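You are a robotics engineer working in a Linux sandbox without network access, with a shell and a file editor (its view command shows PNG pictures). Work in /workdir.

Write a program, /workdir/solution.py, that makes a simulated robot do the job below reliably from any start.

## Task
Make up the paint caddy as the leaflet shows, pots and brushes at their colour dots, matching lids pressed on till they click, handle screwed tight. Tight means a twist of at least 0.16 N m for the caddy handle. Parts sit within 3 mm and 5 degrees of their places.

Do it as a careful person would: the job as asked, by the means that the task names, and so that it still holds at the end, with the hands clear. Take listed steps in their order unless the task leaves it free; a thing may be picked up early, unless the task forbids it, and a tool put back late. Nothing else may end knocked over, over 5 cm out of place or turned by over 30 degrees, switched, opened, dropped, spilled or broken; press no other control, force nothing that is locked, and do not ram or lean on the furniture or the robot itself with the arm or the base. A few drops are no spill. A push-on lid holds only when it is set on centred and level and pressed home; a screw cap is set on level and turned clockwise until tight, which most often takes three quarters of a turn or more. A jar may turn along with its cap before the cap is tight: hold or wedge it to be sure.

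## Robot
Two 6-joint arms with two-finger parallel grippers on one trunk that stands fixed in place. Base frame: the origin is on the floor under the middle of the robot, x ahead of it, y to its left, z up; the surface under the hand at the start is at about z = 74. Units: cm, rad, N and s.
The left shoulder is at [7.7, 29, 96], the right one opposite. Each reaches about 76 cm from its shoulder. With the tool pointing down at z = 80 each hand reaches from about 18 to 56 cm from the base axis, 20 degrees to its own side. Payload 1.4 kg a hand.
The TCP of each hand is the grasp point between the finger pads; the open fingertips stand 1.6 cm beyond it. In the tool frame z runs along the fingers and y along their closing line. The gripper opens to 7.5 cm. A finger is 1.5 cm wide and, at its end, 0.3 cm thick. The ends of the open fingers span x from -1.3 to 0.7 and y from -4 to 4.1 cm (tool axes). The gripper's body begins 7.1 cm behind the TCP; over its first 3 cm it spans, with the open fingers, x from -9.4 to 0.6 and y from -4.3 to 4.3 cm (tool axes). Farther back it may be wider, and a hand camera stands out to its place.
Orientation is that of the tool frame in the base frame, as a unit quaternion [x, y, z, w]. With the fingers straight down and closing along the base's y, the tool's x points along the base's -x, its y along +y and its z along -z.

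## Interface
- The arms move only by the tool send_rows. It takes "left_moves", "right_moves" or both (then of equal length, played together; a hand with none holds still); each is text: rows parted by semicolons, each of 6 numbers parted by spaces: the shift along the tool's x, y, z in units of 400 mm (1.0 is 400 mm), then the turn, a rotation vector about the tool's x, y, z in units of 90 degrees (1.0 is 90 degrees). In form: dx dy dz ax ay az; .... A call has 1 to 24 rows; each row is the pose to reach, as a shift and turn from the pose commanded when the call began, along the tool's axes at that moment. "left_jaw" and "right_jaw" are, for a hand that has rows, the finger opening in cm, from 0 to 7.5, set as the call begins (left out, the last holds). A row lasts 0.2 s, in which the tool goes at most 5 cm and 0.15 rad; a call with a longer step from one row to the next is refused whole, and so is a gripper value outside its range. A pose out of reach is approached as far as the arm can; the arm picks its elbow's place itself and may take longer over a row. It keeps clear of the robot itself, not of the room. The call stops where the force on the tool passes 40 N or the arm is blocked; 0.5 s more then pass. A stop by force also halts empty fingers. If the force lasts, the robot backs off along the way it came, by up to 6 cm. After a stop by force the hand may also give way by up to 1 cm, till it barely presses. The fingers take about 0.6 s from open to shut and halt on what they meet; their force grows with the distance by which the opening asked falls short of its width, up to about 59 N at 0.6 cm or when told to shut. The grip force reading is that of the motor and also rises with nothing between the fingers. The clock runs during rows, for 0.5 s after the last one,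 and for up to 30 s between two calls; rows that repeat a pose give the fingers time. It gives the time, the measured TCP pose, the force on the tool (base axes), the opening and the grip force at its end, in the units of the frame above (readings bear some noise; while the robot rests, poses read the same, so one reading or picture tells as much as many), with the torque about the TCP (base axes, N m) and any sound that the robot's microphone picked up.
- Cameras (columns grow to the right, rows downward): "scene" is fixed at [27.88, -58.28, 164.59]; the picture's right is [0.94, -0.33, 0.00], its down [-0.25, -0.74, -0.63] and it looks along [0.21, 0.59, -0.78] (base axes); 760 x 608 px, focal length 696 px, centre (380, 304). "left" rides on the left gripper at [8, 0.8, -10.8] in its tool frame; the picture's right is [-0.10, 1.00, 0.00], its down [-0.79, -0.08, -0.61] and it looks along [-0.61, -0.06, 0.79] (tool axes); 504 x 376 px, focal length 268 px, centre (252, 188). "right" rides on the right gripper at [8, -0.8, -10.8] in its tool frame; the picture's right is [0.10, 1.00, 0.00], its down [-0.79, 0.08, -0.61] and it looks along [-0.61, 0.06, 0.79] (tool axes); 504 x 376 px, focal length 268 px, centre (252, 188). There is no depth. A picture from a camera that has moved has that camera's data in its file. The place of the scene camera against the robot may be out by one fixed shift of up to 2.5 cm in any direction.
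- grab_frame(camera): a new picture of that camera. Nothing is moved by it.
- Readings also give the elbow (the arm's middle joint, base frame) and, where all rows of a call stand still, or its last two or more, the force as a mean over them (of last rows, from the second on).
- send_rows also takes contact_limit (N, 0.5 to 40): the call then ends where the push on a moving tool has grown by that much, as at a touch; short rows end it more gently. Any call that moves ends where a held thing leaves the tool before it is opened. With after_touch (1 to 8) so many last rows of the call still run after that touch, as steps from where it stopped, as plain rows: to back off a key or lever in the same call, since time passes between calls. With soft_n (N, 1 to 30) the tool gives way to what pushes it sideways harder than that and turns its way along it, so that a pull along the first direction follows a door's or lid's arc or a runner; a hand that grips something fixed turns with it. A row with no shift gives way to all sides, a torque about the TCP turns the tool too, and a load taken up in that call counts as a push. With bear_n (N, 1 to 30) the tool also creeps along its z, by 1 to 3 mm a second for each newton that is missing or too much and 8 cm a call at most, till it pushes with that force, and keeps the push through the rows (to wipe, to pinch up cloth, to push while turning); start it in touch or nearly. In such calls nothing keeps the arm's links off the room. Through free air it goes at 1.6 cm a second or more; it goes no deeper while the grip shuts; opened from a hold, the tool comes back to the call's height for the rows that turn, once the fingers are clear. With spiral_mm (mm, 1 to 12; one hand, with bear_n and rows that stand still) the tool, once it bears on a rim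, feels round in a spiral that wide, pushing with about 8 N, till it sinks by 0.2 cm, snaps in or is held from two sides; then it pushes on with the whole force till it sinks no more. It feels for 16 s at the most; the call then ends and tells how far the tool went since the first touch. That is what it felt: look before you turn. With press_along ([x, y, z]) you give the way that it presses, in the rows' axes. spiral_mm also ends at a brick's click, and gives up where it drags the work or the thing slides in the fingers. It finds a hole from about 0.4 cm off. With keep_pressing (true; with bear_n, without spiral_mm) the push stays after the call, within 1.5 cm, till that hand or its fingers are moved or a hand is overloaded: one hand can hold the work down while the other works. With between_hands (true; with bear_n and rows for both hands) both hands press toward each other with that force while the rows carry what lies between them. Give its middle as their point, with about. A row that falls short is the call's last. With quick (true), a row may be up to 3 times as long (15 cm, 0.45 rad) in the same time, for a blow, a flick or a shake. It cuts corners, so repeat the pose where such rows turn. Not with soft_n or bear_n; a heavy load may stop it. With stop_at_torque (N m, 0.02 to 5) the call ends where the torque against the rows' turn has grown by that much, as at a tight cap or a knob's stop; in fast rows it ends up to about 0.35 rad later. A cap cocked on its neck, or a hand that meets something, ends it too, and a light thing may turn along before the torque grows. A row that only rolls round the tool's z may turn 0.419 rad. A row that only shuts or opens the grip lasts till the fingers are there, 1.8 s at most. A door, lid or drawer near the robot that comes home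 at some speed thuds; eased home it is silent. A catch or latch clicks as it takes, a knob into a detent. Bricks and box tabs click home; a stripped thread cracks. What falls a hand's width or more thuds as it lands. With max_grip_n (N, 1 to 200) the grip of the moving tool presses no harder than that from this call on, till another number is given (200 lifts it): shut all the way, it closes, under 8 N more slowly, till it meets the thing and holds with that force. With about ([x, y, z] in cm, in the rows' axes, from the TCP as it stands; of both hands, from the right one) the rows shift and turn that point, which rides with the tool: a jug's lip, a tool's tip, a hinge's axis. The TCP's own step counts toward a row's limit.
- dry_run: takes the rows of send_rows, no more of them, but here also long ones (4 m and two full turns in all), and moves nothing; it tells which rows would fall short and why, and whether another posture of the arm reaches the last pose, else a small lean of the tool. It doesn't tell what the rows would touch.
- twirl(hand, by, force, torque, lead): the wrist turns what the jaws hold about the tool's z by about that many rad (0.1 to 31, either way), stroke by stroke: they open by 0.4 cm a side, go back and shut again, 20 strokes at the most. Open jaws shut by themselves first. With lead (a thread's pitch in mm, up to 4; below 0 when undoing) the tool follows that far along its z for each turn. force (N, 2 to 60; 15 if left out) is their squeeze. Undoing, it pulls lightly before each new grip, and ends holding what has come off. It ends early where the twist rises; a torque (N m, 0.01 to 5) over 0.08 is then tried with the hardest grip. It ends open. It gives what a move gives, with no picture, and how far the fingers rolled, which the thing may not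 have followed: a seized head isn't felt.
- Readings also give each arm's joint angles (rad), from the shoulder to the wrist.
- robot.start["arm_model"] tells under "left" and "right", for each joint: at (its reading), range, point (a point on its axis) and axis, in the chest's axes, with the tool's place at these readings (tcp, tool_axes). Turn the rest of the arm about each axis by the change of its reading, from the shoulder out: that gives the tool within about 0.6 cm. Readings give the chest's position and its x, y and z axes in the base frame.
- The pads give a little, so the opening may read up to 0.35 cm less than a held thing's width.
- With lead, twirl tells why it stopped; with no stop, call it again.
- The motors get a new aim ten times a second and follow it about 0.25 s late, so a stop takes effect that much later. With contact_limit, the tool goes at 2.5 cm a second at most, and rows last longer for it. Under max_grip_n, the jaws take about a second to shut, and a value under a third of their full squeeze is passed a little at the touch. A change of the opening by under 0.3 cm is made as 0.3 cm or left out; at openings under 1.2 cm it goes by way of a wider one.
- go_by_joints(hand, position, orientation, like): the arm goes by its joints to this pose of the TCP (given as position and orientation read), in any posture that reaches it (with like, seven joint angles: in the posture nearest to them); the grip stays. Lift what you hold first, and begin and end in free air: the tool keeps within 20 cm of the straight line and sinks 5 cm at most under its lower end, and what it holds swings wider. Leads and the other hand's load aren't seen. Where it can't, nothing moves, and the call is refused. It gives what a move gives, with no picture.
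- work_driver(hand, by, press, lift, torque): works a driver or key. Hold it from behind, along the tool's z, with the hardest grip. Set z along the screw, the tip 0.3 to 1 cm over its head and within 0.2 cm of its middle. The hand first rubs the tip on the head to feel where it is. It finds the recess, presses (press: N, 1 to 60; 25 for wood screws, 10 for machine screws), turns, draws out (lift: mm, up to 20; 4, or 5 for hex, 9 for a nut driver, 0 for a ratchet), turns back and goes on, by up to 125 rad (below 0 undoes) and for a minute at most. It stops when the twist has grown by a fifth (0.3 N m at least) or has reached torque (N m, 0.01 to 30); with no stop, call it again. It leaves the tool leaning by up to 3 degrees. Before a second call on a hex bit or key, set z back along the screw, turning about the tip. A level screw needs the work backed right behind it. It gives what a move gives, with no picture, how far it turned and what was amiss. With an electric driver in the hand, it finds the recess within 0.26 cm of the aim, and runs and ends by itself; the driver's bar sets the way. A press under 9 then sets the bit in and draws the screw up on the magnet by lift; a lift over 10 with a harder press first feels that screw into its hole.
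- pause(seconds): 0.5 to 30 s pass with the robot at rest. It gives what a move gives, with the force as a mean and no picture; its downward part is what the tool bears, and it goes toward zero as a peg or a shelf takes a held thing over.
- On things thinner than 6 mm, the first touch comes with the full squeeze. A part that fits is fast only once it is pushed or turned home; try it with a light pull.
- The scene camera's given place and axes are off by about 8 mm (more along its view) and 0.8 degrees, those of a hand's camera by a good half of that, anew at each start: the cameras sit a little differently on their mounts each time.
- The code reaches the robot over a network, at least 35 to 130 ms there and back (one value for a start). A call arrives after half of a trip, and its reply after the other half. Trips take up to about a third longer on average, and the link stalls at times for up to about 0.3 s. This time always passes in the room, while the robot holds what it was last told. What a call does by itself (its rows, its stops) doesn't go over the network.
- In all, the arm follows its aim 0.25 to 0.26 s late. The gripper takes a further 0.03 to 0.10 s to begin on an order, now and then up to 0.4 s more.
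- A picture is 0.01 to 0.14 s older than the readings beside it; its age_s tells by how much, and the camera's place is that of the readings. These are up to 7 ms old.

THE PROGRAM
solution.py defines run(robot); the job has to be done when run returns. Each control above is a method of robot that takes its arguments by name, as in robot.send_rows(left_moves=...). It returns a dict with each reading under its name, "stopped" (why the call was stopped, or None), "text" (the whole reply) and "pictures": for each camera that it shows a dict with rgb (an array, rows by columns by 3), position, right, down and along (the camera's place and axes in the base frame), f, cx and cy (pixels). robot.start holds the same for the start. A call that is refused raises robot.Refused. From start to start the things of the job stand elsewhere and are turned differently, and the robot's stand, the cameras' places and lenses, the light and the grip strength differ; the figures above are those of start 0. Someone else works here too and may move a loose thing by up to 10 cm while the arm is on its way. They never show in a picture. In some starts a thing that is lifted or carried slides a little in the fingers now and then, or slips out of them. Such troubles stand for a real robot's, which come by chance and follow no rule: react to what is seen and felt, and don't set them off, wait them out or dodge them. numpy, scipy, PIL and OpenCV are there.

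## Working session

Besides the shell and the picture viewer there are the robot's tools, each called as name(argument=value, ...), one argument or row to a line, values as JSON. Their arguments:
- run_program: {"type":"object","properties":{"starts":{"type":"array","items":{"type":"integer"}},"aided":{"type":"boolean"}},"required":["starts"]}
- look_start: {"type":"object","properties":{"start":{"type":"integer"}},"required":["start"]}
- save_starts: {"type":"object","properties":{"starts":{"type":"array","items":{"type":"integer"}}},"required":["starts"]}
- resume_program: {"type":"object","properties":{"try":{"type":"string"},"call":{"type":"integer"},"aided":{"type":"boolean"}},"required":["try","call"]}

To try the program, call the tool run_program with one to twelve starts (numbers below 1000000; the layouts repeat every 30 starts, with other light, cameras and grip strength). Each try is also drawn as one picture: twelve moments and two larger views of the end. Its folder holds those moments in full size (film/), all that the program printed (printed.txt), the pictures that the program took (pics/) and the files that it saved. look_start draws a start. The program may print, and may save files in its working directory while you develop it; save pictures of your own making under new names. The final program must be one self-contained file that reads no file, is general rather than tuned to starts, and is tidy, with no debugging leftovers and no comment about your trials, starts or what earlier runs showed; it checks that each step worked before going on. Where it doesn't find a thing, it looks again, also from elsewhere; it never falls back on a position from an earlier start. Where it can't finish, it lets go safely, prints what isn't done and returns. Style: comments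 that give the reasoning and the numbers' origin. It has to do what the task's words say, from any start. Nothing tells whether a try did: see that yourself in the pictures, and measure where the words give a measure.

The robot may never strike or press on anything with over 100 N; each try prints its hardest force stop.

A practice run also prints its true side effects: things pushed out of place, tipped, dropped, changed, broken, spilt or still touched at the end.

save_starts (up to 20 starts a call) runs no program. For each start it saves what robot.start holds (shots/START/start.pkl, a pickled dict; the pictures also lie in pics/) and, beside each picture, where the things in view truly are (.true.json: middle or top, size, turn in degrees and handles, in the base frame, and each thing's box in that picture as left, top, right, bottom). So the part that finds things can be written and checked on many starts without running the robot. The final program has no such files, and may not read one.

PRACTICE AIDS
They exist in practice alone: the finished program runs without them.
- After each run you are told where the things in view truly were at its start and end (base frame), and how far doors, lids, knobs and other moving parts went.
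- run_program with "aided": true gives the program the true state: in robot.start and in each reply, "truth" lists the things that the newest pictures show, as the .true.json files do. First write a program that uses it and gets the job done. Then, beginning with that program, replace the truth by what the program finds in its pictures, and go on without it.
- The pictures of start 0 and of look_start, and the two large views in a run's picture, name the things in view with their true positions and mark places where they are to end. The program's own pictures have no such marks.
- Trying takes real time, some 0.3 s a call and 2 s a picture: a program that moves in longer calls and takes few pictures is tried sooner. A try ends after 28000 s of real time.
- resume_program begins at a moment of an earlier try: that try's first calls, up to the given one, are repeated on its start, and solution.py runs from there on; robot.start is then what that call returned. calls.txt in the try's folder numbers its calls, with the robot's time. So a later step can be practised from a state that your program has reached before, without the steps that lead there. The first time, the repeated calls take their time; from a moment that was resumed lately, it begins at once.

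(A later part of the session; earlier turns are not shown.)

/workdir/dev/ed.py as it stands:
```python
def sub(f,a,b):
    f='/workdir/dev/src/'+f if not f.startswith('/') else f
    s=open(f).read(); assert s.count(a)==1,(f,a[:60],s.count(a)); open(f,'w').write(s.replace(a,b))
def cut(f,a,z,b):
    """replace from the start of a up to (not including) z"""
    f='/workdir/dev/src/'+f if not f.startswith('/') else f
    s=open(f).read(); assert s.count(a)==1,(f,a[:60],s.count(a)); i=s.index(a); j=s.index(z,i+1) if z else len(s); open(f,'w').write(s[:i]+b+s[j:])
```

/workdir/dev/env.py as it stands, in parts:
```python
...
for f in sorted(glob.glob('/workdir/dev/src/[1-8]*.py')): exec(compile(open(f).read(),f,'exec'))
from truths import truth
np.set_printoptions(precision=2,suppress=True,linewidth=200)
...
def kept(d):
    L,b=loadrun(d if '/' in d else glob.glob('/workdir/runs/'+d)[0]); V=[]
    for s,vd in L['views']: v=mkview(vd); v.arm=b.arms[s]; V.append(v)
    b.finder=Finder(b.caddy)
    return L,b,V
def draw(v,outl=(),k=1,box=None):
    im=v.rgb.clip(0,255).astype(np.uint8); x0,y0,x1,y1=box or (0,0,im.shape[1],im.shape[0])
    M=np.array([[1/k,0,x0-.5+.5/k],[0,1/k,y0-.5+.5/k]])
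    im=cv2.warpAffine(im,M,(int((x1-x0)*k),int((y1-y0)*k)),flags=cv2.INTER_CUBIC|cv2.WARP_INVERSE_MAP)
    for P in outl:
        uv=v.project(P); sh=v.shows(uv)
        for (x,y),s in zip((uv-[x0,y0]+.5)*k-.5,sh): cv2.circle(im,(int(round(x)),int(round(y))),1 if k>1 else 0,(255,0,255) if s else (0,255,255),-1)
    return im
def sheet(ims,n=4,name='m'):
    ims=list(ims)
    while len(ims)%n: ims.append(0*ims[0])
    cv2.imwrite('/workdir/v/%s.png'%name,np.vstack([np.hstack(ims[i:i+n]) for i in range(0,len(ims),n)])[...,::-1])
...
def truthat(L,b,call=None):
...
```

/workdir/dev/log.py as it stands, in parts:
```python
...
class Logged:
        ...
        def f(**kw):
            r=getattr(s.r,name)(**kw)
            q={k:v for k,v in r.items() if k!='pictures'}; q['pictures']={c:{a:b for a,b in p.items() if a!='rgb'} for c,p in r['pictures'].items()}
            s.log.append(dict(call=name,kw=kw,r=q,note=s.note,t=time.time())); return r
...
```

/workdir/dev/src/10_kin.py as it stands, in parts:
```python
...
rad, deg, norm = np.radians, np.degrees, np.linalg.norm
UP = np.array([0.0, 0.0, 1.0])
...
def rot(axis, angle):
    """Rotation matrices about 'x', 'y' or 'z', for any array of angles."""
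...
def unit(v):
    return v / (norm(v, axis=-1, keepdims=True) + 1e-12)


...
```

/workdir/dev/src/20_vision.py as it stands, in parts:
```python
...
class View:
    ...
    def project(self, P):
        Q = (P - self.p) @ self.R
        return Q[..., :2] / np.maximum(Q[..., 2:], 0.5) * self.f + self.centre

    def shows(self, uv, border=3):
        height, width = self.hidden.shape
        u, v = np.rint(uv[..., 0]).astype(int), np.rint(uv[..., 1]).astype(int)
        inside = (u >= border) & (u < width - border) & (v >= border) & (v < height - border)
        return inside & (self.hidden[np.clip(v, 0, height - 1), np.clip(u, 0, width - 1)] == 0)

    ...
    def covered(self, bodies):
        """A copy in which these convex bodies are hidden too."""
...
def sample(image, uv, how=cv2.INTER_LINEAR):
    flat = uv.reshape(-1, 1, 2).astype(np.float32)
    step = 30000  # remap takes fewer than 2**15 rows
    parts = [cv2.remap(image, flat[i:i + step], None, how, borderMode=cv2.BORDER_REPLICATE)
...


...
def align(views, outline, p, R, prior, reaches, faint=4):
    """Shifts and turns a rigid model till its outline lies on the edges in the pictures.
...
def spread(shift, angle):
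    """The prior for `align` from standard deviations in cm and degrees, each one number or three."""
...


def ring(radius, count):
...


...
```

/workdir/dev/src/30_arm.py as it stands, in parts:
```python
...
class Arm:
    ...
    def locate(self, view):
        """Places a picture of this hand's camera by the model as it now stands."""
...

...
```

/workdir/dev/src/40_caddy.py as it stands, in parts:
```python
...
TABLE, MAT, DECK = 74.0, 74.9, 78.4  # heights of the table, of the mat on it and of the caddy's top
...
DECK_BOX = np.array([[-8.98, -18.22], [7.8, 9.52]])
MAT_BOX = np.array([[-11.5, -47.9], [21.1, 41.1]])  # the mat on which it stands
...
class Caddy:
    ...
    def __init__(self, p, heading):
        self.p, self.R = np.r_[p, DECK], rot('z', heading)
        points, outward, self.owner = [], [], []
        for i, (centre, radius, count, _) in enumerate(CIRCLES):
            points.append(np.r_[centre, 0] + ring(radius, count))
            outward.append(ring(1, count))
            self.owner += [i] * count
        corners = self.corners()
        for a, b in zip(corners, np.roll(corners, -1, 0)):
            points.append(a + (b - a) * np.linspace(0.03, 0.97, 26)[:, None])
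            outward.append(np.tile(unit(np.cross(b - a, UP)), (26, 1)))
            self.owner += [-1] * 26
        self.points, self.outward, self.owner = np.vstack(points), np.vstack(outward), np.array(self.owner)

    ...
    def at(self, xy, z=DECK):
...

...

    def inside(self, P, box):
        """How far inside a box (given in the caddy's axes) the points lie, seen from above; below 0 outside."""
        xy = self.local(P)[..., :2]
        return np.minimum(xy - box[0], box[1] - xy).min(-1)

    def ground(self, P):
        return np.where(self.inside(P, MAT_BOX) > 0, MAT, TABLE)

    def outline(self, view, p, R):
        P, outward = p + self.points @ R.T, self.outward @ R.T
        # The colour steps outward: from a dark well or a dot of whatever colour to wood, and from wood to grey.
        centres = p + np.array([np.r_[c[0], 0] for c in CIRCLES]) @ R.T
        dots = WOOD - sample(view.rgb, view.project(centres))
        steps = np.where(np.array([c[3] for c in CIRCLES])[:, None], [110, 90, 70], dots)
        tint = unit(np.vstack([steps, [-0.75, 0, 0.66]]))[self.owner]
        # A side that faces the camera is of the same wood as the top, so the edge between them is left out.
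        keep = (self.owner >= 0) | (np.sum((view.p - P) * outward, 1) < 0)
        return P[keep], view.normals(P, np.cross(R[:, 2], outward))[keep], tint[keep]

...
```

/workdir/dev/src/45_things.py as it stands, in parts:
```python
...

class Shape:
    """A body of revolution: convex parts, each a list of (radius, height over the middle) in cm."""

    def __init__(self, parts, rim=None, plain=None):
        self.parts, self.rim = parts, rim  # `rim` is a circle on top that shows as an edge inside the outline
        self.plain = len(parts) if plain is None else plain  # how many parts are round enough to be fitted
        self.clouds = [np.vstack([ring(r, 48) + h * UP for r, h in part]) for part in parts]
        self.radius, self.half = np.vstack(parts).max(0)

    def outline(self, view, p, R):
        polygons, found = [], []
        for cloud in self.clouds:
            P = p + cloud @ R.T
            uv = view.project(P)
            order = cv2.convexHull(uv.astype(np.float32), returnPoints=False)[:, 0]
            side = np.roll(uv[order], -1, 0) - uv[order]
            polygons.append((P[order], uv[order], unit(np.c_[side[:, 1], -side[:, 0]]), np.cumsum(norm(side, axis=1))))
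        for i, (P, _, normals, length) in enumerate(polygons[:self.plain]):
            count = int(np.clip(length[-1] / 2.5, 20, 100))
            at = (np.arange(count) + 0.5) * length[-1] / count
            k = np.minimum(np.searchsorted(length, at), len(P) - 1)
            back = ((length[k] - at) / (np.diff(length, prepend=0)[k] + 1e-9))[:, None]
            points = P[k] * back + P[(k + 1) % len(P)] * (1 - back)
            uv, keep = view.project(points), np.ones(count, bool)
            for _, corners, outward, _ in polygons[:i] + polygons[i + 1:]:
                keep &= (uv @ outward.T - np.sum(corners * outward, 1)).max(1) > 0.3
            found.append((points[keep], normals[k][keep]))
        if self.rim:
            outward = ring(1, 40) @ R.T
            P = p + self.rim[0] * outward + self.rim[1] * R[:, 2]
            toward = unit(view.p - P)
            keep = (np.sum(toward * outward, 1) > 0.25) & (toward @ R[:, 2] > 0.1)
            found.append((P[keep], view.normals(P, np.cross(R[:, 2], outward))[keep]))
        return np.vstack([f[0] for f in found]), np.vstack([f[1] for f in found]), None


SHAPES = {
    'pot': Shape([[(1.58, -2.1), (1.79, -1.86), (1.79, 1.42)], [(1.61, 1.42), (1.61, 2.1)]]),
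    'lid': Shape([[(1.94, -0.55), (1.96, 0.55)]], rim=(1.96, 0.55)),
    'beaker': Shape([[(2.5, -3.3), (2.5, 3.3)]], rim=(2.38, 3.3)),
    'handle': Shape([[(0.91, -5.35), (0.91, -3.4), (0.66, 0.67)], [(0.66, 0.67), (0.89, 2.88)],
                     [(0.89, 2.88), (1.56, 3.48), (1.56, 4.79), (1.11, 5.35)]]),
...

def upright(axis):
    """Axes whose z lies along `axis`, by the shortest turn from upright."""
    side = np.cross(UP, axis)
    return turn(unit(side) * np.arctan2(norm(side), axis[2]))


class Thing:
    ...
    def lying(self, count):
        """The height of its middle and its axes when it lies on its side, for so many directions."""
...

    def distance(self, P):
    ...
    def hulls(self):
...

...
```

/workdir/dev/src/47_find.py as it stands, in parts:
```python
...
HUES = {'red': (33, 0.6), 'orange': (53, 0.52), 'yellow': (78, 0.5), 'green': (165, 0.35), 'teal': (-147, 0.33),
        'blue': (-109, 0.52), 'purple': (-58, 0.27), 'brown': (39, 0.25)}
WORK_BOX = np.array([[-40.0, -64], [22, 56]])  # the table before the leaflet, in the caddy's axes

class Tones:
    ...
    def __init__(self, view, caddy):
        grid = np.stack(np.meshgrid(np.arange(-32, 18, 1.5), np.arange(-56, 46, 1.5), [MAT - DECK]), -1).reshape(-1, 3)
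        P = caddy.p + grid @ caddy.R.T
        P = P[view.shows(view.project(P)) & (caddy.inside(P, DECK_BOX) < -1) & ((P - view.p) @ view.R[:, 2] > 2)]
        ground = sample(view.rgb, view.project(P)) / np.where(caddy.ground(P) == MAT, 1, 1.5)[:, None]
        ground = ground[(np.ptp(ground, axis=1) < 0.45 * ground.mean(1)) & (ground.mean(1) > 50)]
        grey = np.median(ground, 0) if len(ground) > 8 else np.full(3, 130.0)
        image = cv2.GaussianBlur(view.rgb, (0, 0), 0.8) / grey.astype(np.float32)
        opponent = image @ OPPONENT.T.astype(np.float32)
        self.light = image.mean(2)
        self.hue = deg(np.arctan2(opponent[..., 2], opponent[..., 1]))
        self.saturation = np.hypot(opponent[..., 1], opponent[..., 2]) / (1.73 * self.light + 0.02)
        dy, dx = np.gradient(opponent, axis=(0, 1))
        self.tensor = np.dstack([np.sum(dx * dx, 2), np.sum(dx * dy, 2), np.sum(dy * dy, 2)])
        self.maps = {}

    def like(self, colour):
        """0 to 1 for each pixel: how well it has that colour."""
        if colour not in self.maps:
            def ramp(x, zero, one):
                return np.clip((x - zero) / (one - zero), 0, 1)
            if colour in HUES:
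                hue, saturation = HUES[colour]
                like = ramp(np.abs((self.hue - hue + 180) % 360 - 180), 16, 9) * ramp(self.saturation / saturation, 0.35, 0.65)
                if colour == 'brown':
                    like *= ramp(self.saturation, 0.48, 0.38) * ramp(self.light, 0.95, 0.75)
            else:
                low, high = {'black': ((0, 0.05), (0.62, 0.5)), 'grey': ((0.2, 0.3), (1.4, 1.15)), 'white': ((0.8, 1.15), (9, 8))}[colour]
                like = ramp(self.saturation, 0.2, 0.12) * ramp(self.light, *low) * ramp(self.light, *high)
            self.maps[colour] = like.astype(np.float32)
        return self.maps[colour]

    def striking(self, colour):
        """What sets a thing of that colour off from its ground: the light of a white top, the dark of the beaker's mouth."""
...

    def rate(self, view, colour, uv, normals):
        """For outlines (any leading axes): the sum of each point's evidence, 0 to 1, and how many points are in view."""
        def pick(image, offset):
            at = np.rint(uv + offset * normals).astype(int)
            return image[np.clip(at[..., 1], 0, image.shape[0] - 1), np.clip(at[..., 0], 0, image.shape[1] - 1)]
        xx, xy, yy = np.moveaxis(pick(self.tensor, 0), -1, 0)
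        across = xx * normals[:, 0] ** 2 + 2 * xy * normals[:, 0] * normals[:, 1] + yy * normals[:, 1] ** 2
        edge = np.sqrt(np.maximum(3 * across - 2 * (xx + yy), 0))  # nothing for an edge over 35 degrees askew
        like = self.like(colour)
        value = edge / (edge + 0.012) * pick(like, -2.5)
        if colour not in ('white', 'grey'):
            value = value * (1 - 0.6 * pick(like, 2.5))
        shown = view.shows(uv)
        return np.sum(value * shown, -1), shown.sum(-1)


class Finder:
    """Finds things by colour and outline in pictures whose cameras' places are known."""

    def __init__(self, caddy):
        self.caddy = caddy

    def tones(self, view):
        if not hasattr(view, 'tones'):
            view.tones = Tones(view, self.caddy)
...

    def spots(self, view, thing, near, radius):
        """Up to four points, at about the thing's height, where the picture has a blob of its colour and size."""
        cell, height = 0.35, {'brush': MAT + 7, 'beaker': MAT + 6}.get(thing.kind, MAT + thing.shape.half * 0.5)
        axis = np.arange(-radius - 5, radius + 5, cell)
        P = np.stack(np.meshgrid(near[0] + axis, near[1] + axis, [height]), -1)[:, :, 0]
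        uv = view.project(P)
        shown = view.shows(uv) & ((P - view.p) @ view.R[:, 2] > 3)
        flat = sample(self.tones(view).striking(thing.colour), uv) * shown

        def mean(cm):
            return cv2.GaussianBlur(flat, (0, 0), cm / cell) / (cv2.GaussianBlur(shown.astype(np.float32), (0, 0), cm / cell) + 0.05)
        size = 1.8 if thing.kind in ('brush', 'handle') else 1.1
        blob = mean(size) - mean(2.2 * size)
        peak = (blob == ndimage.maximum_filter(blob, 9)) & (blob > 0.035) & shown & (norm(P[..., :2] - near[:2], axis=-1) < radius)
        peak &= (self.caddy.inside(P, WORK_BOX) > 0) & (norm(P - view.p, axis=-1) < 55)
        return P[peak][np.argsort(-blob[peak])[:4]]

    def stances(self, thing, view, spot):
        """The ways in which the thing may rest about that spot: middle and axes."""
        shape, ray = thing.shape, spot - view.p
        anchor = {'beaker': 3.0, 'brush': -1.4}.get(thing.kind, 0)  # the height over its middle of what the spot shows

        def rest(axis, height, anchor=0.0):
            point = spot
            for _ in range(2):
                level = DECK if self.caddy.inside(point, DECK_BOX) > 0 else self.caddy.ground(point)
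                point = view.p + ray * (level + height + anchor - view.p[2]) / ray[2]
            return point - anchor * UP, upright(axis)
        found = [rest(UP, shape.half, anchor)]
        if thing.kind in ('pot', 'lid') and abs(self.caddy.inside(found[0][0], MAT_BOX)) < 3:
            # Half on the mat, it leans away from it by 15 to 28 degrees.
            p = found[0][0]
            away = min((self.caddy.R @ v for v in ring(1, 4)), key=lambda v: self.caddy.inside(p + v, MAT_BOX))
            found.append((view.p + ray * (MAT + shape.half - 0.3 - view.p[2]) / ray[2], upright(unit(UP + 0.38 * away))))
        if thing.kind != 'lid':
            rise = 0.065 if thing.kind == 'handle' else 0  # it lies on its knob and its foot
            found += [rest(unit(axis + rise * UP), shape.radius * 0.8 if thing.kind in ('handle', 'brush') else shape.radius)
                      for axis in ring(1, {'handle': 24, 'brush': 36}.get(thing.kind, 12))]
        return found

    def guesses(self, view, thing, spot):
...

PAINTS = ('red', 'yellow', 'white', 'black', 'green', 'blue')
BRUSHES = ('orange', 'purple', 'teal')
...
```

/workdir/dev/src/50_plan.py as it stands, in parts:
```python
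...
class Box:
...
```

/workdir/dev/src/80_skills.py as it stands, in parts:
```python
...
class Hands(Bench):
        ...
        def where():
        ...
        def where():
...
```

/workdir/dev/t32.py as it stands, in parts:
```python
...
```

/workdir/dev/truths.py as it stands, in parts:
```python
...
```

```bash
cd /workdir/dev; export OMP_NUM_THREADS=1; cp -r src src_v1; cat > e1.py <<'E'
from ed import *
sub('45_things.py','''    def __init__(self, parts, rim=None, plain=None):
        self.parts, self.rim = parts, rim  # `rim` is a circle on top that shows as an edge inside the outline
''','''    def __init__(self, parts, rim=None, plain=None, glossy=False):
        self.parts, self.rim = parts, rim  # `rim` is a circle on top that shows as an edge inside the outline
        self.glossy = glossy
''')
sub('45_things.py','''    def outline(self, view, p, R):
        polygons''','''    def above(self, height):
        """What shows of it when it stands in a hole up to that height."""
        radii, heights = np.transpose(self.parts[0])
        first = [(np.interp(height, heights, radii), height)] + [point for point in self.parts[0] if point[1] > height]
        return Shape([first] + self.parts[1:], self.rim, self.plain, self.glossy)

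    def outline(self, view, p, R):
        polygons''')
sub('45_things.py','''            found.append((points[keep], normals[k][keep]))
''','''            if self.glossy and i == 0 and unit(view.p - p) @ R[:, 2] > 0.84:
                keep &= (points - p) @ R[:, 2] > 1  # seen within 33 degrees of its axis, the wall mirrors the ground and fades
            found.append((points[keep], normals[k][keep]))
''')
sub('45_things.py',"[(1.61, 1.42), (1.61, 2.1)]]),","[(1.61, 1.42), (1.61, 2.1)]], glossy=True),")
sub('45_things.py','''def upright(axis):''','''SUNK = {'pot': SHAPES['pot'].above(0), 'beaker': SHAPES['beaker'].above(-1.2), 'brush': SHAPES['brush'].above(-5.4)}


def upright(axis):''')
sub('45_things.py','''}

SUNK''','''}
SUNK''') if False else None
sub('40_caddy.py','''        self.p, self.R = np.r_[p, DECK], rot('z', heading)
''','''        self.p, self.R = np.r_[p, DECK], rot('z', heading)
        self.mat = self.p, self.R  # the mat stays where it is when the caddy is shifted
''')
cut('40_caddy.py','    def inside(self, P, box):','    def outline(','''    def inside(self, P, box):
        """How far inside a box (in the axes of the caddy's top, or else of the mat) the points lie; below 0 outside."""
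        p, R = (self.p, self.R) if box is DECK_BOX else self.mat
        xy = ((P - p) @ R)[..., :2]
        return np.minimum(xy - box[0], box[1] - xy).min(-1)

    def ground(self, P):
        return np.where(self.inside(P, DECK_BOX) > 0, DECK, np.where(self.inside(P, MAT_BOX) > 0, MAT, TABLE))

''')
cut('47_find.py','    def spots(self, view, thing, near, radius):','PAINTS = ','''    def spots(self, view, thing, near, radius):
        """Up to four points, at about the thing's height, where the picture has a blob of its colour and size."""
        cell, height = 0.35, {'brush': MAT + 7.5, 'beaker': MAT + 6}.get(thing.kind, MAT + thing.shape.half * 0.5)
        axis = np.arange(-radius - 8, radius + 8, cell)
        P = np.stack(np.meshgrid(near[0] + axis, near[1] + axis, [height]), -1)[:, :, 0]
        uv = view.project(P)
        shown = view.shows(uv) & ((P - view.p) @ view.R[:, 2] > 3)
        flat = sample(self.tones(view).striking(thing.colour), uv) * shown

        def mean(cm):
            return cv2.GaussianBlur(flat, (0, 0), cm / cell) / (cv2.GaussianBlur(shown.astype(np.float32), (0, 0), cm / cell) + 0.05)
        size = 1.8 if thing.kind in ('brush', 'handle') else 1.1
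        blob = mean(size) - mean(2.2 * size)
        peak = (blob == ndimage.maximum_filter(blob, 9)) & (blob > 0.035) & shown & (norm(P[..., :2] - near[:2], axis=-1) < radius + 4)
        peak &= (self.caddy.inside(P, WORK_BOX) > 0) & (norm(P - view.p, axis=-1) < 55)
        return P[peak][np.argsort(-blob[peak])[:4]]

    def stances(self, thing, view, spot):
        """The ways in which the thing may rest about that spot: middle and axes."""
        shape, ray = thing.shape, spot - view.p

        def rest(R, height, anchor=0.0):
            # `anchor` is the place along its axis of what the spot shows.
            point = spot
            for _ in range(2):
                point = view.p + ray * (self.caddy.ground(point) + height + anchor * R[2, 2] - view.p[2]) / ray[2]
            return point - anchor * R[:, 2], R
        found = [rest(np.eye(3), shape.half, {'beaker': 3.0, 'brush': -0.9}.get(thing.kind, 0))]
        p = found[0][0]
        if thing.kind in ('pot', 'lid', 'beaker') and -shape.radius - 2 < self.caddy.inside(p, MAT_BOX) < 1.5:
            # Half on the mat, it leans away from it by 13 to 28 degrees.
            away = min((self.caddy.mat[1] @ v for v in ring(1, 4)), key=lambda v: self.caddy.inside(p + v, MAT_BOX))
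            found.append((view.p + ray * (MAT + shape.half - 0.3 - view.p[2]) / ray[2], upright(unit(UP + 0.36 * away))))
        if thing.kind != 'lid':
            found += [rest(R, height, -2.4 * (thing.kind == 'brush')) for height, R in thing.lying({'handle': 24, 'brush': 36}.get(thing.kind, 12))]
        return found

    def shape(self, thing, p, R):
        """What shows of the thing at that pose: a brush can only stand in a hole."""
        standing = R[2, 2] > 0.95
        in_well = self.caddy.inside(p, DECK_BOX) > 0 and p[2] - thing.shape.half < DECK - 1
        return SUNK[thing.kind] if standing and (thing.kind == 'brush' or thing.kind in SUNK and in_well) else thing.shape

    def guesses(self, view, thing, spot):
        """The three stances whose outlines, shifted about the spot, suit the picture best."""
        scale = view.f / ((spot - view.p) @ view.R[:, 2])
        steps = np.linspace(-1, 1, 17) * np.clip(0.45 * thing.shape.half, 1.8, 2.4) * scale
        shifts = np.stack(np.meshgrid(steps, steps), -1).reshape(-1, 1, 2)
        found = []
        for p, R in self.stances(thing, view, spot):
            P, normals, _ = self.shape(thing, p, R).outline(view, p, R)
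            some = slice(None, None, len(P) // 30 + 1)
            value, count = self.tones(view).rate(view, thing.colour, view.project(P[some]) + shifts, normals[some])
            value = value / (count + 0.15 * len(P[some]) + 1)
            ray = view.R @ np.r_[(view.project(p) + shifts[value.argmax(), 0] - view.centre) / view.f, 1]
            found.append((value.max() + 0.05 * (R[2, 2] > 0.8), view.p + ray * (p[2] - view.p[2]) / ray[2], R))
        return [f for f in sorted(found, key=lambda f: -f[0])[:3] if f[0] > 0.3]

    def rating(self, views, thing, p, R):
        """The evidence for the thing at that pose, 0 to 1; few points in view count as little evidence."""
        total, count = 0, 12
        for view in views:
            P, normals, _ = self.shape(thing, p, R).outline(view, p, R)
            value, shown = self.tones(view).rate(view, thing.colour, view.project(P), normals)
            total, count = total + value, count + shown
        return total / count

    def seeing(self, views, p, things, most=5):
        """The nearest views that show the point p, with the given things hidden where they stand before it."""
        views = [v for v in views if (p - v.p) @ v.R[:, 2] > 4 and v.shows(v.project(p + ring(1.5, 6) @ v.R.T)).sum() >= 2]
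        views = sorted(views, key=lambda v: norm(p - v.p))[:most]
        deck = Box(self.caddy.p, self.caddy.R, (*DECK_BOX[0], MAT - DECK), (*DECK_BOX[1], 0)).hulls()
        for view in views:
            self.tones(view)
        return [v.covered([hull for t in things if norm((t.p - v.p)[:2]) < norm((p - v.p)[:2]) for hull in t.hulls()]
                          + (deck if self.behind_deck(v.p, p) else [])) for v in views]

    def behind_deck(self, eye, p):
        return self.caddy.inside(p, DECK_BOX) < 0 < self.caddy.inside(eye + (p - eye) * np.linspace(0, 1, 30)[:, None], DECK_BOX).max()

    def unsteady(self, thing, p, R):
        """1 if the thing could not stay like that at the mat's edge, else 0."""
        if thing.kind in ('brush', 'handle') or R[2, 2] < 0.7 or self.caddy.inside(p, DECK_BOX) > -2:
            return 0
        out = -self.caddy.inside(p, MAT_BOX)
        return int(0.5 < out < thing.shape.radius - 0.6 if R[2, 2] > 0.99 else not -0.3 < out < thing.shape.radius + 1)

    def refine(self, views, thing, p, R, others, loose=1.0):
        """Fits the thing from that pose on: its rating, middle and axes. What stands level on the ground stays so."""
        seeing = self.seeing(views, p, others)
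        tilt, sink = (0.5, 0.15) if R[2, 2] > 0.999 else (5, 0.25)
        fit = align(seeing, self.shape(thing, p, R).outline, p, R, spread((loose, loose, sink), (tilt, tilt, 12)), (7, 5, 3, 2))
        return self.rating(seeing, thing, fit.p, fit.R) - 0.12 * self.unsteady(thing, fit.p, fit.R), fit.p, fit.R

    def candidates(self, views, thing, near, radius, others):
        """The best pose that the thing may have at each of up to four spots within `radius` of `near`."""
        guesses = []
        for view in views:
            self.tones(view)
            view = view.covered([hull for t in others for hull in t.hulls()])
            guesses += [guess for spot in self.spots(view, thing, near, radius) for guess in self.guesses(view, thing, spot)]
        groups = []
        for _, p, R in sorted(guesses, key=lambda guess: -guess[0]):
            group = next((group for group in groups if norm(p - group[0][0]) < 3.5), None)
            if group is None:
                groups.append([(p, R)])
            elif len(group) < 5 and not any(norm(p - q) < 0.6 and R[:, 2] @ axes[:, 2] > 0.97 for q, axes in group):
                group.append((p, R))
        found = []
        for group in groups[:4]:
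            best = max((self.refine(views, thing, p, R, others) for p, R in group), key=lambda fit: fit[0])
            if best[2][2, 2] < 0.7:  # which end is its top?
                best = max(best, self.refine(views, thing, best[1], upright(best[2][:, 2] * [-1, -1, 1]), others), key=lambda fit: fit[0])
            found.append(best)
        return [fit for fit in found if fit[0] > SURE and norm((fit[1] - near)[:2]) < radius and all(t.distance(fit[1]) > 0.3 for t in others)]

    def assign(self, views, wanted, near, radius, known):
        """Gives the wanted things their poses and returns those that were not found."""
        known = list(known)
        # Paints first: they are the surest, and then hide what lies behind them.
        for colour in list(HUES) + ['grey', 'black', 'white']:
            group = [thing for thing in wanted if thing.colour == colour]
            options = [self.candidates(views, thing, near, radius, known) + [(SURE, None, None)] for thing in group]
            # A pot and its lid look alike from above, so they are given their spots together.
            choices = [choice for choice in itertools.product(*options)
                       if all(a[1] is None or b[1] is None or norm((a[1] - b[1])[:2]) > 3 for a, b in itertools.combinations(choice, 2))]
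            for thing, (rating, p, R) in zip(group, max(choices, key=lambda choice: sum(fit[0] for fit in choice))):
                if p is not None:
                    thing.p, thing.R, thing.rating = p, R, rating
                    known.append(thing)
        return [thing for thing in wanted if thing not in known]


''')
sub('47_find.py',"WORK_BOX = ","SURE = 0.35  # the least rating at which a thing counts as seen\nWORK_BOX = ")
sub('47_find.py',"np.where(caddy.ground(P) == MAT, 1, 1.5)","np.where(caddy.ground(P) == TABLE, 1.5, 1)")
E
python e1.py && time python t32.py '016*'
```

```text
start30 34s
     0.73 0.73 0.63 0.77 0.63 0.75 0.79 0.83 0.76 0.76 0.76 0.76 0.83 0.77 0.84 0.64 0.58
start32 33s | (brown handle [11. 20. -2.] 87 r0.64)
     0.71 0.89 0.43 0.85 0.76 0.72 0.83 0.80 0.68 0.74 0.84 0.76 0.87 0.84 0.84 0.75 0.64
start33 36s | (brown handle [14. 25. -2.] 86 r0.56)
     0.79 0.86 0.47 0.82 0.57 0.75 0.79 0.83 0.66 0.73 0.82 0.77 0.87 0.79 0.85 0.60 0.56
start34 36s
     0.83 0.80 0.59 0.83 0.62 0.68 0.79 0.81 0.80 0.75 0.81 0.73 0.86 0.84 0.82 0.65 0.53
start35 39s | white pot e44.9 tilt 91/0 r0.59 | (brown handle [15. 23. -2.] 86 r0.45)
     0.86 0.83 0.59 0.86 0.71 0.67 0.87 0.81 0.82 0.76 0.83 0.78 0.86 0.83 0.79 0.57 0.45
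start38 38s
     0.62 0.73 0.56 0.83 0.85 0.78 0.86 0.82 0.71 0.75 0.80 0.76 0.85 0.83 0.83 0.76 0.72
start39 37s | white pot e47.3 tilt 85/0 r0.45 | (brown handle [11. 25. -2.] 86 r0.66)
     0.84 0.82 0.45 0.79 0.77 0.74 0.78 0.81 0.76 0.77 0.81 0.77 0.87 0.87 0.85 0.77 0.66
start40 38s | green lid e0.1 tilt 18/0 r0.86 | (brown handle [ 6. 25. -2.] 87 r0.70)
     0.78 0.88 0.53 0.75 0.58 0.74 0.71 0.82 0.70 0.74 0.86 0.79 0.86 0.83 0.85 0.78 0.70
start41 37s
     0.80 0.81 0.56 0.85 0.71 0.68 0.83 0.81 0.75 0.73 0.81 0.71 0.85 0.80 0.80 0.64 0.39
start42 36s | yellow pot e0.6 tilt 22/0 r0.82 | MISS orange brush | (brown handle [ 9. 24. -2.] 86 r0.67)
     0.74 0.82 0.59 0.82 0.71 0.70 0.78 0.80 0.81 0.74 0.80 0.79 0.83 0.84 0.72 0.67
start44 37s
     0.64 0.86 0.44 0.79 0.73 0.69 0.83 0.82 0.77 0.75 0.77 0.76 0.87 0.83 0.83 0.73 0.43
start50 37s
     0.88 0.70 0.49 0.84 0.65 0.73 0.82 0.81 0.77 0.74 0.81 0.77 0.86 0.83 0.84 0.75 0.65
real	3m39.701s
user	6m41.736s
sys	0m29.609s
```

```bash
cd /workdir/dev; export OMP_NUM_THREADS=1; cat > t34.py <<'E'
from env import *
ims=[]
for run,key in eval(sys.argv[1]):
    L,b,V=kept('016_start%d'%run if isinstance(run,int) else run); T=truthat(L,b); th=b.things[key]
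    for v in V: v.arm.locate(v)
    t=T[key]; others=[]
    for k,o in T.items():
        if k!=key and o['tilt']<30 and (k[1]!='white'): x=b.things[k]; x.p=o['p']; x.R=np.eye(3); others.append(x)
    C=b.finder.candidates(V,th,b.caddy.at((-9,-4)),65,others)
    print(run,key,t['p'],t['tilt'],'inside mat %.1f'%b.caddy.inside(t['p'],MAT_BOX),[('%.2f'%r,p,R[:,2]) for r,p,R in C])
    r,p,R=b.finder.refine(V,th,t['p'],np.eye(3),others); print('   from truth',r,p,R[:,2])
    near=[c for c in C if norm(c[1]-t['p'])<3]
    if near: r,p,R=near[0]
    S=b.finder.seeing(V,t['p'],others)
    for v in (S*4)[:4]:
        u,w=v.project(t['p']).astype(int); h=30 if key[0] not in('brush','handle') else 60; box=(u-h,w-h,u+h,w+h); k=120/h
        a=draw(v,[],k,box)
        v2=copy.copy(v); v2.rgb=np.dstack([v.tones.like(key[1])*255]*3)
        c=draw(v2,[b.finder.shape(th,p,R).outline(v,p,R)[0]],k,box)
        cv2.putText(a,'%.2f t%d'%(b.finder.rating([v],th,p,R),t['tilt']),(4,14),0,.5,(255,0,0))
        ims+=[a,c]
sheet(ims,8)
E
python t34.py "[(35,('pot','white')),(39,('pot','white')),(40,('lid','green')),(42,('pot','yellow')),(42,('brush','orange')),(41,('handle','brown')),(44,('handle','brown'))]"
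```

```text
35 ('pot', 'white') [52.88 27.92 77.  ] 0 inside mat 11.3 [('0.42', array([52.91, 27.92, 76.94]), array([ 0.01, -0.  ,  1.  ])), ('0.59', array([14.99,  3.93, 75.56]), array([ 0.01, -1.  , -0.01]))]
   from truth 0.39670054801983906 [52.91 27.92 76.93] [ 0.01 -0.    1.  ]
39 ('pot', 'white') [56.22 36.96 77.  ] 0 inside mat 11.5 [('0.53', array([ 44.62, -24.64,  76.22]), array([-0.56,  0.8 ,  0.19])), ('0.43', array([56.22, 37.  , 76.89]), array([-0., -0.,  1.])), ('0.45', array([18.36,  8.62, 74.99]), array([-0.01, -1.  ,  0.09]))]
   from truth 0.4009572697676807 [56.26 37.   76.88] [-0. -0.  1.]
40 ('lid', 'green') [ 41.33 -14.47  74.5 ] 0 inside mat -2.9 [('0.86', array([ 41.45, -14.47,  74.41]), array([-0.25, -0.19,  0.95]))]
   from truth 0.8560132881469493 [ 41.44 -14.47  74.47] [-0.  0.  1.]
42 ('pot', 'yellow') [38.95 28.82 76.1 ] 0 inside mat -2.3 [('0.82', array([39.56, 28.88, 76.12]), array([-0.37, -0.02,  0.93]))]
   from truth 0.7555193122337007 [39.05 28.83 76.05] [0. 0. 1.]
42 ('brush', 'orange') [ 59.37 -10.82  83.3 ] 0 inside mat 14.6 [('0.88', array([ 59.3 , -10.86,  83.33]), array([-0.01, -0.  ,  1.  ]))]
   from truth 0.8808648355855758 [ 59.3  -10.86  83.33] [-0.01  0.    1.  ]
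41 ('handle', 'brown') [60.38 33.92 76.2 ] 86 inside mat 11.9 [('0.39', array([60.45, 34.14, 76.24]), array([0.71, 0.71, 0.03]))]
   from truth 0.0871587767582904 [60.1  33.75 76.06] [ 0.   -0.01  1.  ]
44 ('handle', 'brown') [61.97 38.43 76.2 ] 86 inside mat 12.1 [('0.43', array([62.09, 38.53, 76.14]), array([-0.99,  0.11,  0.07]))]
   from truth 0.05019838280723052 [61.89 38.47 76.08] [-0.   -0.01  1.  ]
```

View /workdir/v/m.png

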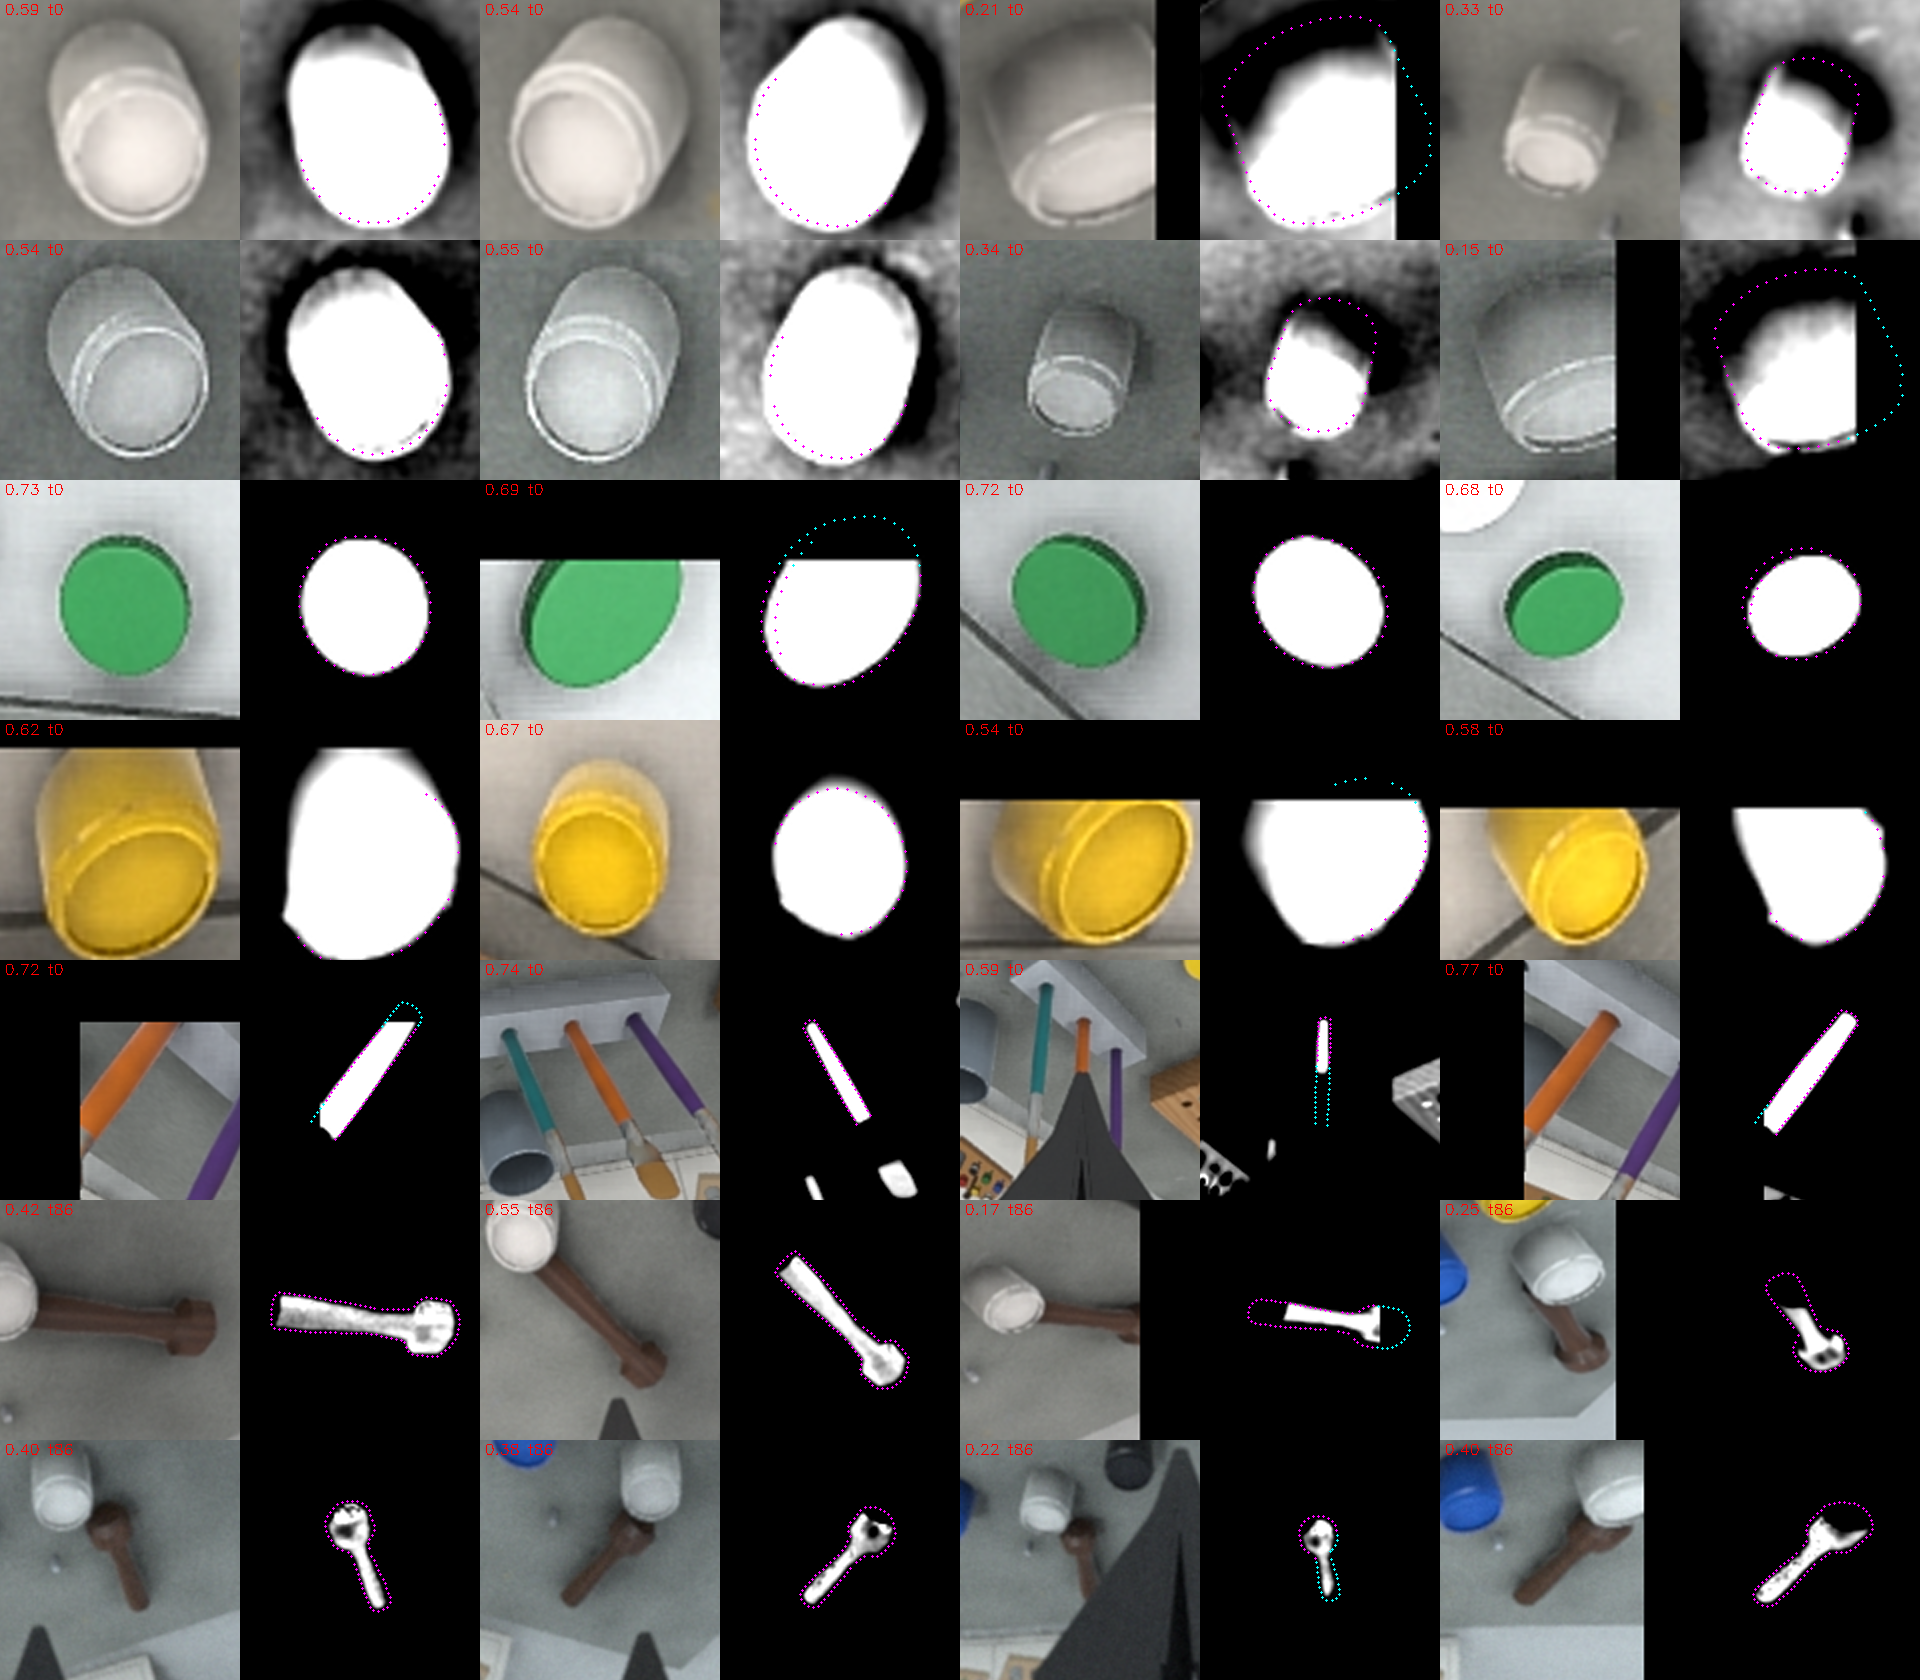

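```bash
cd /workdir/dev; export OMP_NUM_THREADS=1; cat > e1.py <<'E'
from ed import *
sub('45_things.py','''    def outline(self, view, p, R):
        polygons''','''    def edges(self, view, p, R):
        """Points on its edges, their normals in the picture and their sorts: SILHOUETTE, RIM or FADED."""
        polygons''')
cut('45_things.py','''            if self.glossy and i == 0''','''SHAPES = {''','''            # Seen within 33 degrees of its axis, a glossy wall mirrors the ground and fades into it.
            faded = (self.glossy and i == 0 and unit(view.p - p) @ R[:, 2] > 0.84) & ((points - p) @ R[:, 2] < 1)
            found.append((points[keep], normals[k][keep], np.where(faded, FADED, SILHOUETTE)[keep]))
        if self.rim:
            outward = ring(1, 40) @ R.T
            P = p + self.rim[0] * outward + self.rim[1] * R[:, 2]
            toward = unit(view.p - P)
            keep = (np.sum(toward * outward, 1) > 0.25 - 0.3 * self.glossy) & (toward @ R[:, 2] > 0.1)
            found.append((P[keep], view.normals(P, np.cross(R[:, 2], outward))[keep], np.full(keep.sum(), RIM)))
        return [np.concatenate(column) for column in zip(*found)]

    def outline(self, view, p, R):
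        P, normals, sorts = self.edges(view, p, R)
        return P[sorts != FADED], normals[sorts != FADED], None


''')
sub('45_things.py','class Shape:','SILHOUETTE, RIM, FADED = range(3)\n\n\nclass Shape:')
sub('45_things.py',"glossy=True),","rim=(1.61, 2.1), glossy=True),")
cut('47_find.py','    def rate(self','class Finder','''    def rate(self, view, colour, uv, normals, sorts):
        """For outlines (any leading axes): the sum of each point's evidence, 0 to 1, and how many points are in view."""
        def pick(image, offset):
            at = np.rint(uv + offset * normals).astype(int)
            return image[np.clip(at[..., 1], 0, image.shape[0] - 1), np.clip(at[..., 0], 0, image.shape[1] - 1)]
        xx, xy, yy = np.moveaxis(pick(self.tensor, 0), -1, 0)
        across = xx * normals[:, 0] ** 2 + 2 * xy * normals[:, 0] * normals[:, 1] + yy * normals[:, 1] ** 2
        edge = np.sqrt(np.maximum(3 * across - 2 * (xx + yy), 0))  # nothing for an edge over 35 degrees askew
        like = self.like('shaded white' if colour == 'white' else colour)
        value = np.where(sorts == FADED, 0.55, edge / (edge + 0.012) * pick(like, -2.5))
        if colour not in ('white', 'grey'):  # these two are also the colours of the ground
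            value = value * (1 - 0.7 * (sorts != RIM) * pick(like, 2.5))
        shown = view.shows(uv)
        return np.sum(value * shown, -1), shown.sum(-1)


''')
sub('47_find.py',"""low, high = {'black': ((0, 0.05), (0.62, 0.5)), 'grey': ((0.2, 0.3), (1.4, 1.15)), 'white': ((0.8, 1.15), (9, 8))}[colour]""",
"""low, high = {'black': ((0, 0.05), (0.62, 0.5)), 'grey': ((0.2, 0.3), (1.4, 1.15)),
                             'white': ((1.1, 1.4), (9, 8)), 'shaded white': ((0.4, 0.8), (9, 8))}[colour]""")
sub('47_find.py','''            P, normals, _ = self.shape(thing, p, R).outline(view, p, R)
            some = slice(None, None, len(P) // 30 + 1)
            value, count = self.tones(view).rate(view, thing.colour, view.project(P[some]) + shifts, normals[some])
''','''            P, normals, sorts = self.shape(thing, p, R).edges(view, p, R)
            some = slice(None, None, len(P) // 30 + 1)
            value, count = self.tones(view).rate(view, thing.colour, view.project(P[some]) + shifts, normals[some], sorts[some])
''')
cut('47_find.py','''        total, count = 0, 12''','    def seeing','''        total, count, white = 0, 12, []
        for view in views:
            P, normals, sorts = self.shape(thing, p, R).edges(view, p, R)
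            value, shown = self.tones(view).rate(view, thing.colour, view.project(P), normals, sorts)
            total, count = total + value, count + shown
            crown = view.project(p + ring(0.7, 6) + UP * (thing.shape.half if R[2, 2] > 0.7 else thing.shape.radius))
            white += list(sample(view.tones.like('white'), crown[view.shows(crown)]))
        # A white thing's walls are as grey as the mat; only what faces up is surely bright.
        return total / count * (np.mean(white or 0) if thing.colour == 'white' else 1)

''')
sub('47_find.py',"[[-40.0, -64], [22, 56]]","[[-34.0, -64], [22, 56]]")
sub('47_find.py',"list(HUES) + ['grey', 'black', 'white']","('red', 'yellow', 'green', 'blue', 'orange', 'purple', 'teal', 'black', 'white', 'grey', 'brown')")
sub('47_find.py',"not -0.3 < out < thing.shape.radius + 1)","not -0.3 < out < thing.shape.radius + 0.6)")
sub('47_find.py',"if fit[0] > SURE and norm((fit[1] - near)[:2]) < radius and all(t.distance(fit[1]) > 0.3 for t in others)]",
"if fit[0] > SURE and norm((fit[1] - near)[:2]) < radius and self.caddy.inside(fit[1], WORK_BOX) > 0\n                and all(t.distance(fit[1]) > 0.3 for t in others)]")
E
python e1.py && time python t32.py '016*'
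```

```text
start30 38s | black pot e0.9 tilt 86/0 r0.62
     0.62 0.74 0.64 0.62 0.59 0.70 0.87 0.89 0.82 0.83 0.82 0.87 0.83 0.77 0.84 0.64 0.58
start32 38s | (brown handle [11. 20. -2.] 87 r0.64)
     0.67 0.88 0.58 0.70 0.67 0.70 0.90 0.91 0.81 0.81 0.88 0.87 0.87 0.85 0.84 0.75 0.64
start33 36s | (brown handle [14. 25. -2.] 86 r0.56)
     0.70 0.86 0.60 0.66 0.57 0.67 0.85 0.90 0.79 0.82 0.85 0.87 0.87 0.79 0.85 0.60 0.56
start34 35s
     0.68 0.75 0.63 0.83 0.63 0.68 0.82 0.90 0.83 0.81 0.84 0.84 0.86 0.84 0.82 0.65 0.53
start35 36s | (brown handle [15. 23. -2.] 86 r0.45)
     0.86 0.74 0.56 0.69 0.64 0.69 0.88 0.91 0.85 0.82 0.87 0.87 0.86 0.83 0.79 0.57 0.45
start38 38s
     0.64 0.72 0.65 0.70 0.82 0.72 0.89 0.90 0.80 0.83 0.87 0.88 0.85 0.83 0.83 0.76 0.72
start39 37s | (brown handle [11. 25. -2.] 86 r0.66)
     0.70 0.75 0.57 0.66 0.68 0.72 0.84 0.89 0.83 0.86 0.87 0.89 0.87 0.87 0.85 0.77 0.66
start40 39s | (brown handle [ 6. 25. -2.] 87 r0.69)
     0.68 0.86 0.67 0.59 0.63 0.71 0.80 0.90 0.77 0.83 0.88 0.89 0.86 0.83 0.85 0.76 0.69
start41 39s
     0.65 0.75 0.64 0.66 0.65 0.68 0.85 0.90 0.82 0.81 0.84 0.82 0.85 0.80 0.80 0.64 0.48
start42 38s | yellow pot e0.5 tilt 16/0 r0.75 | MISS orange brush | (brown handle [ 9. 24. -2.] 86 r0.67)
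     0.66 0.75 0.67 0.67 0.64 0.69 0.89 0.90 0.84 0.83 0.87 0.89 0.83 0.84 0.72 0.67
start44 36s
     0.64 0.86 0.61 0.67 0.70 0.67 0.88 0.90 0.81 0.85 0.86 0.87 0.87 0.83 0.83 0.73 0.49
start50 40s
     0.85 0.70 0.65 0.85 0.66 0.70 0.89 0.90 0.82 0.83 0.89 0.88 0.85 0.84 0.84 0.75 0.67
real	3m48.719s
user	7m3.317s
sys	0m20.874s
```

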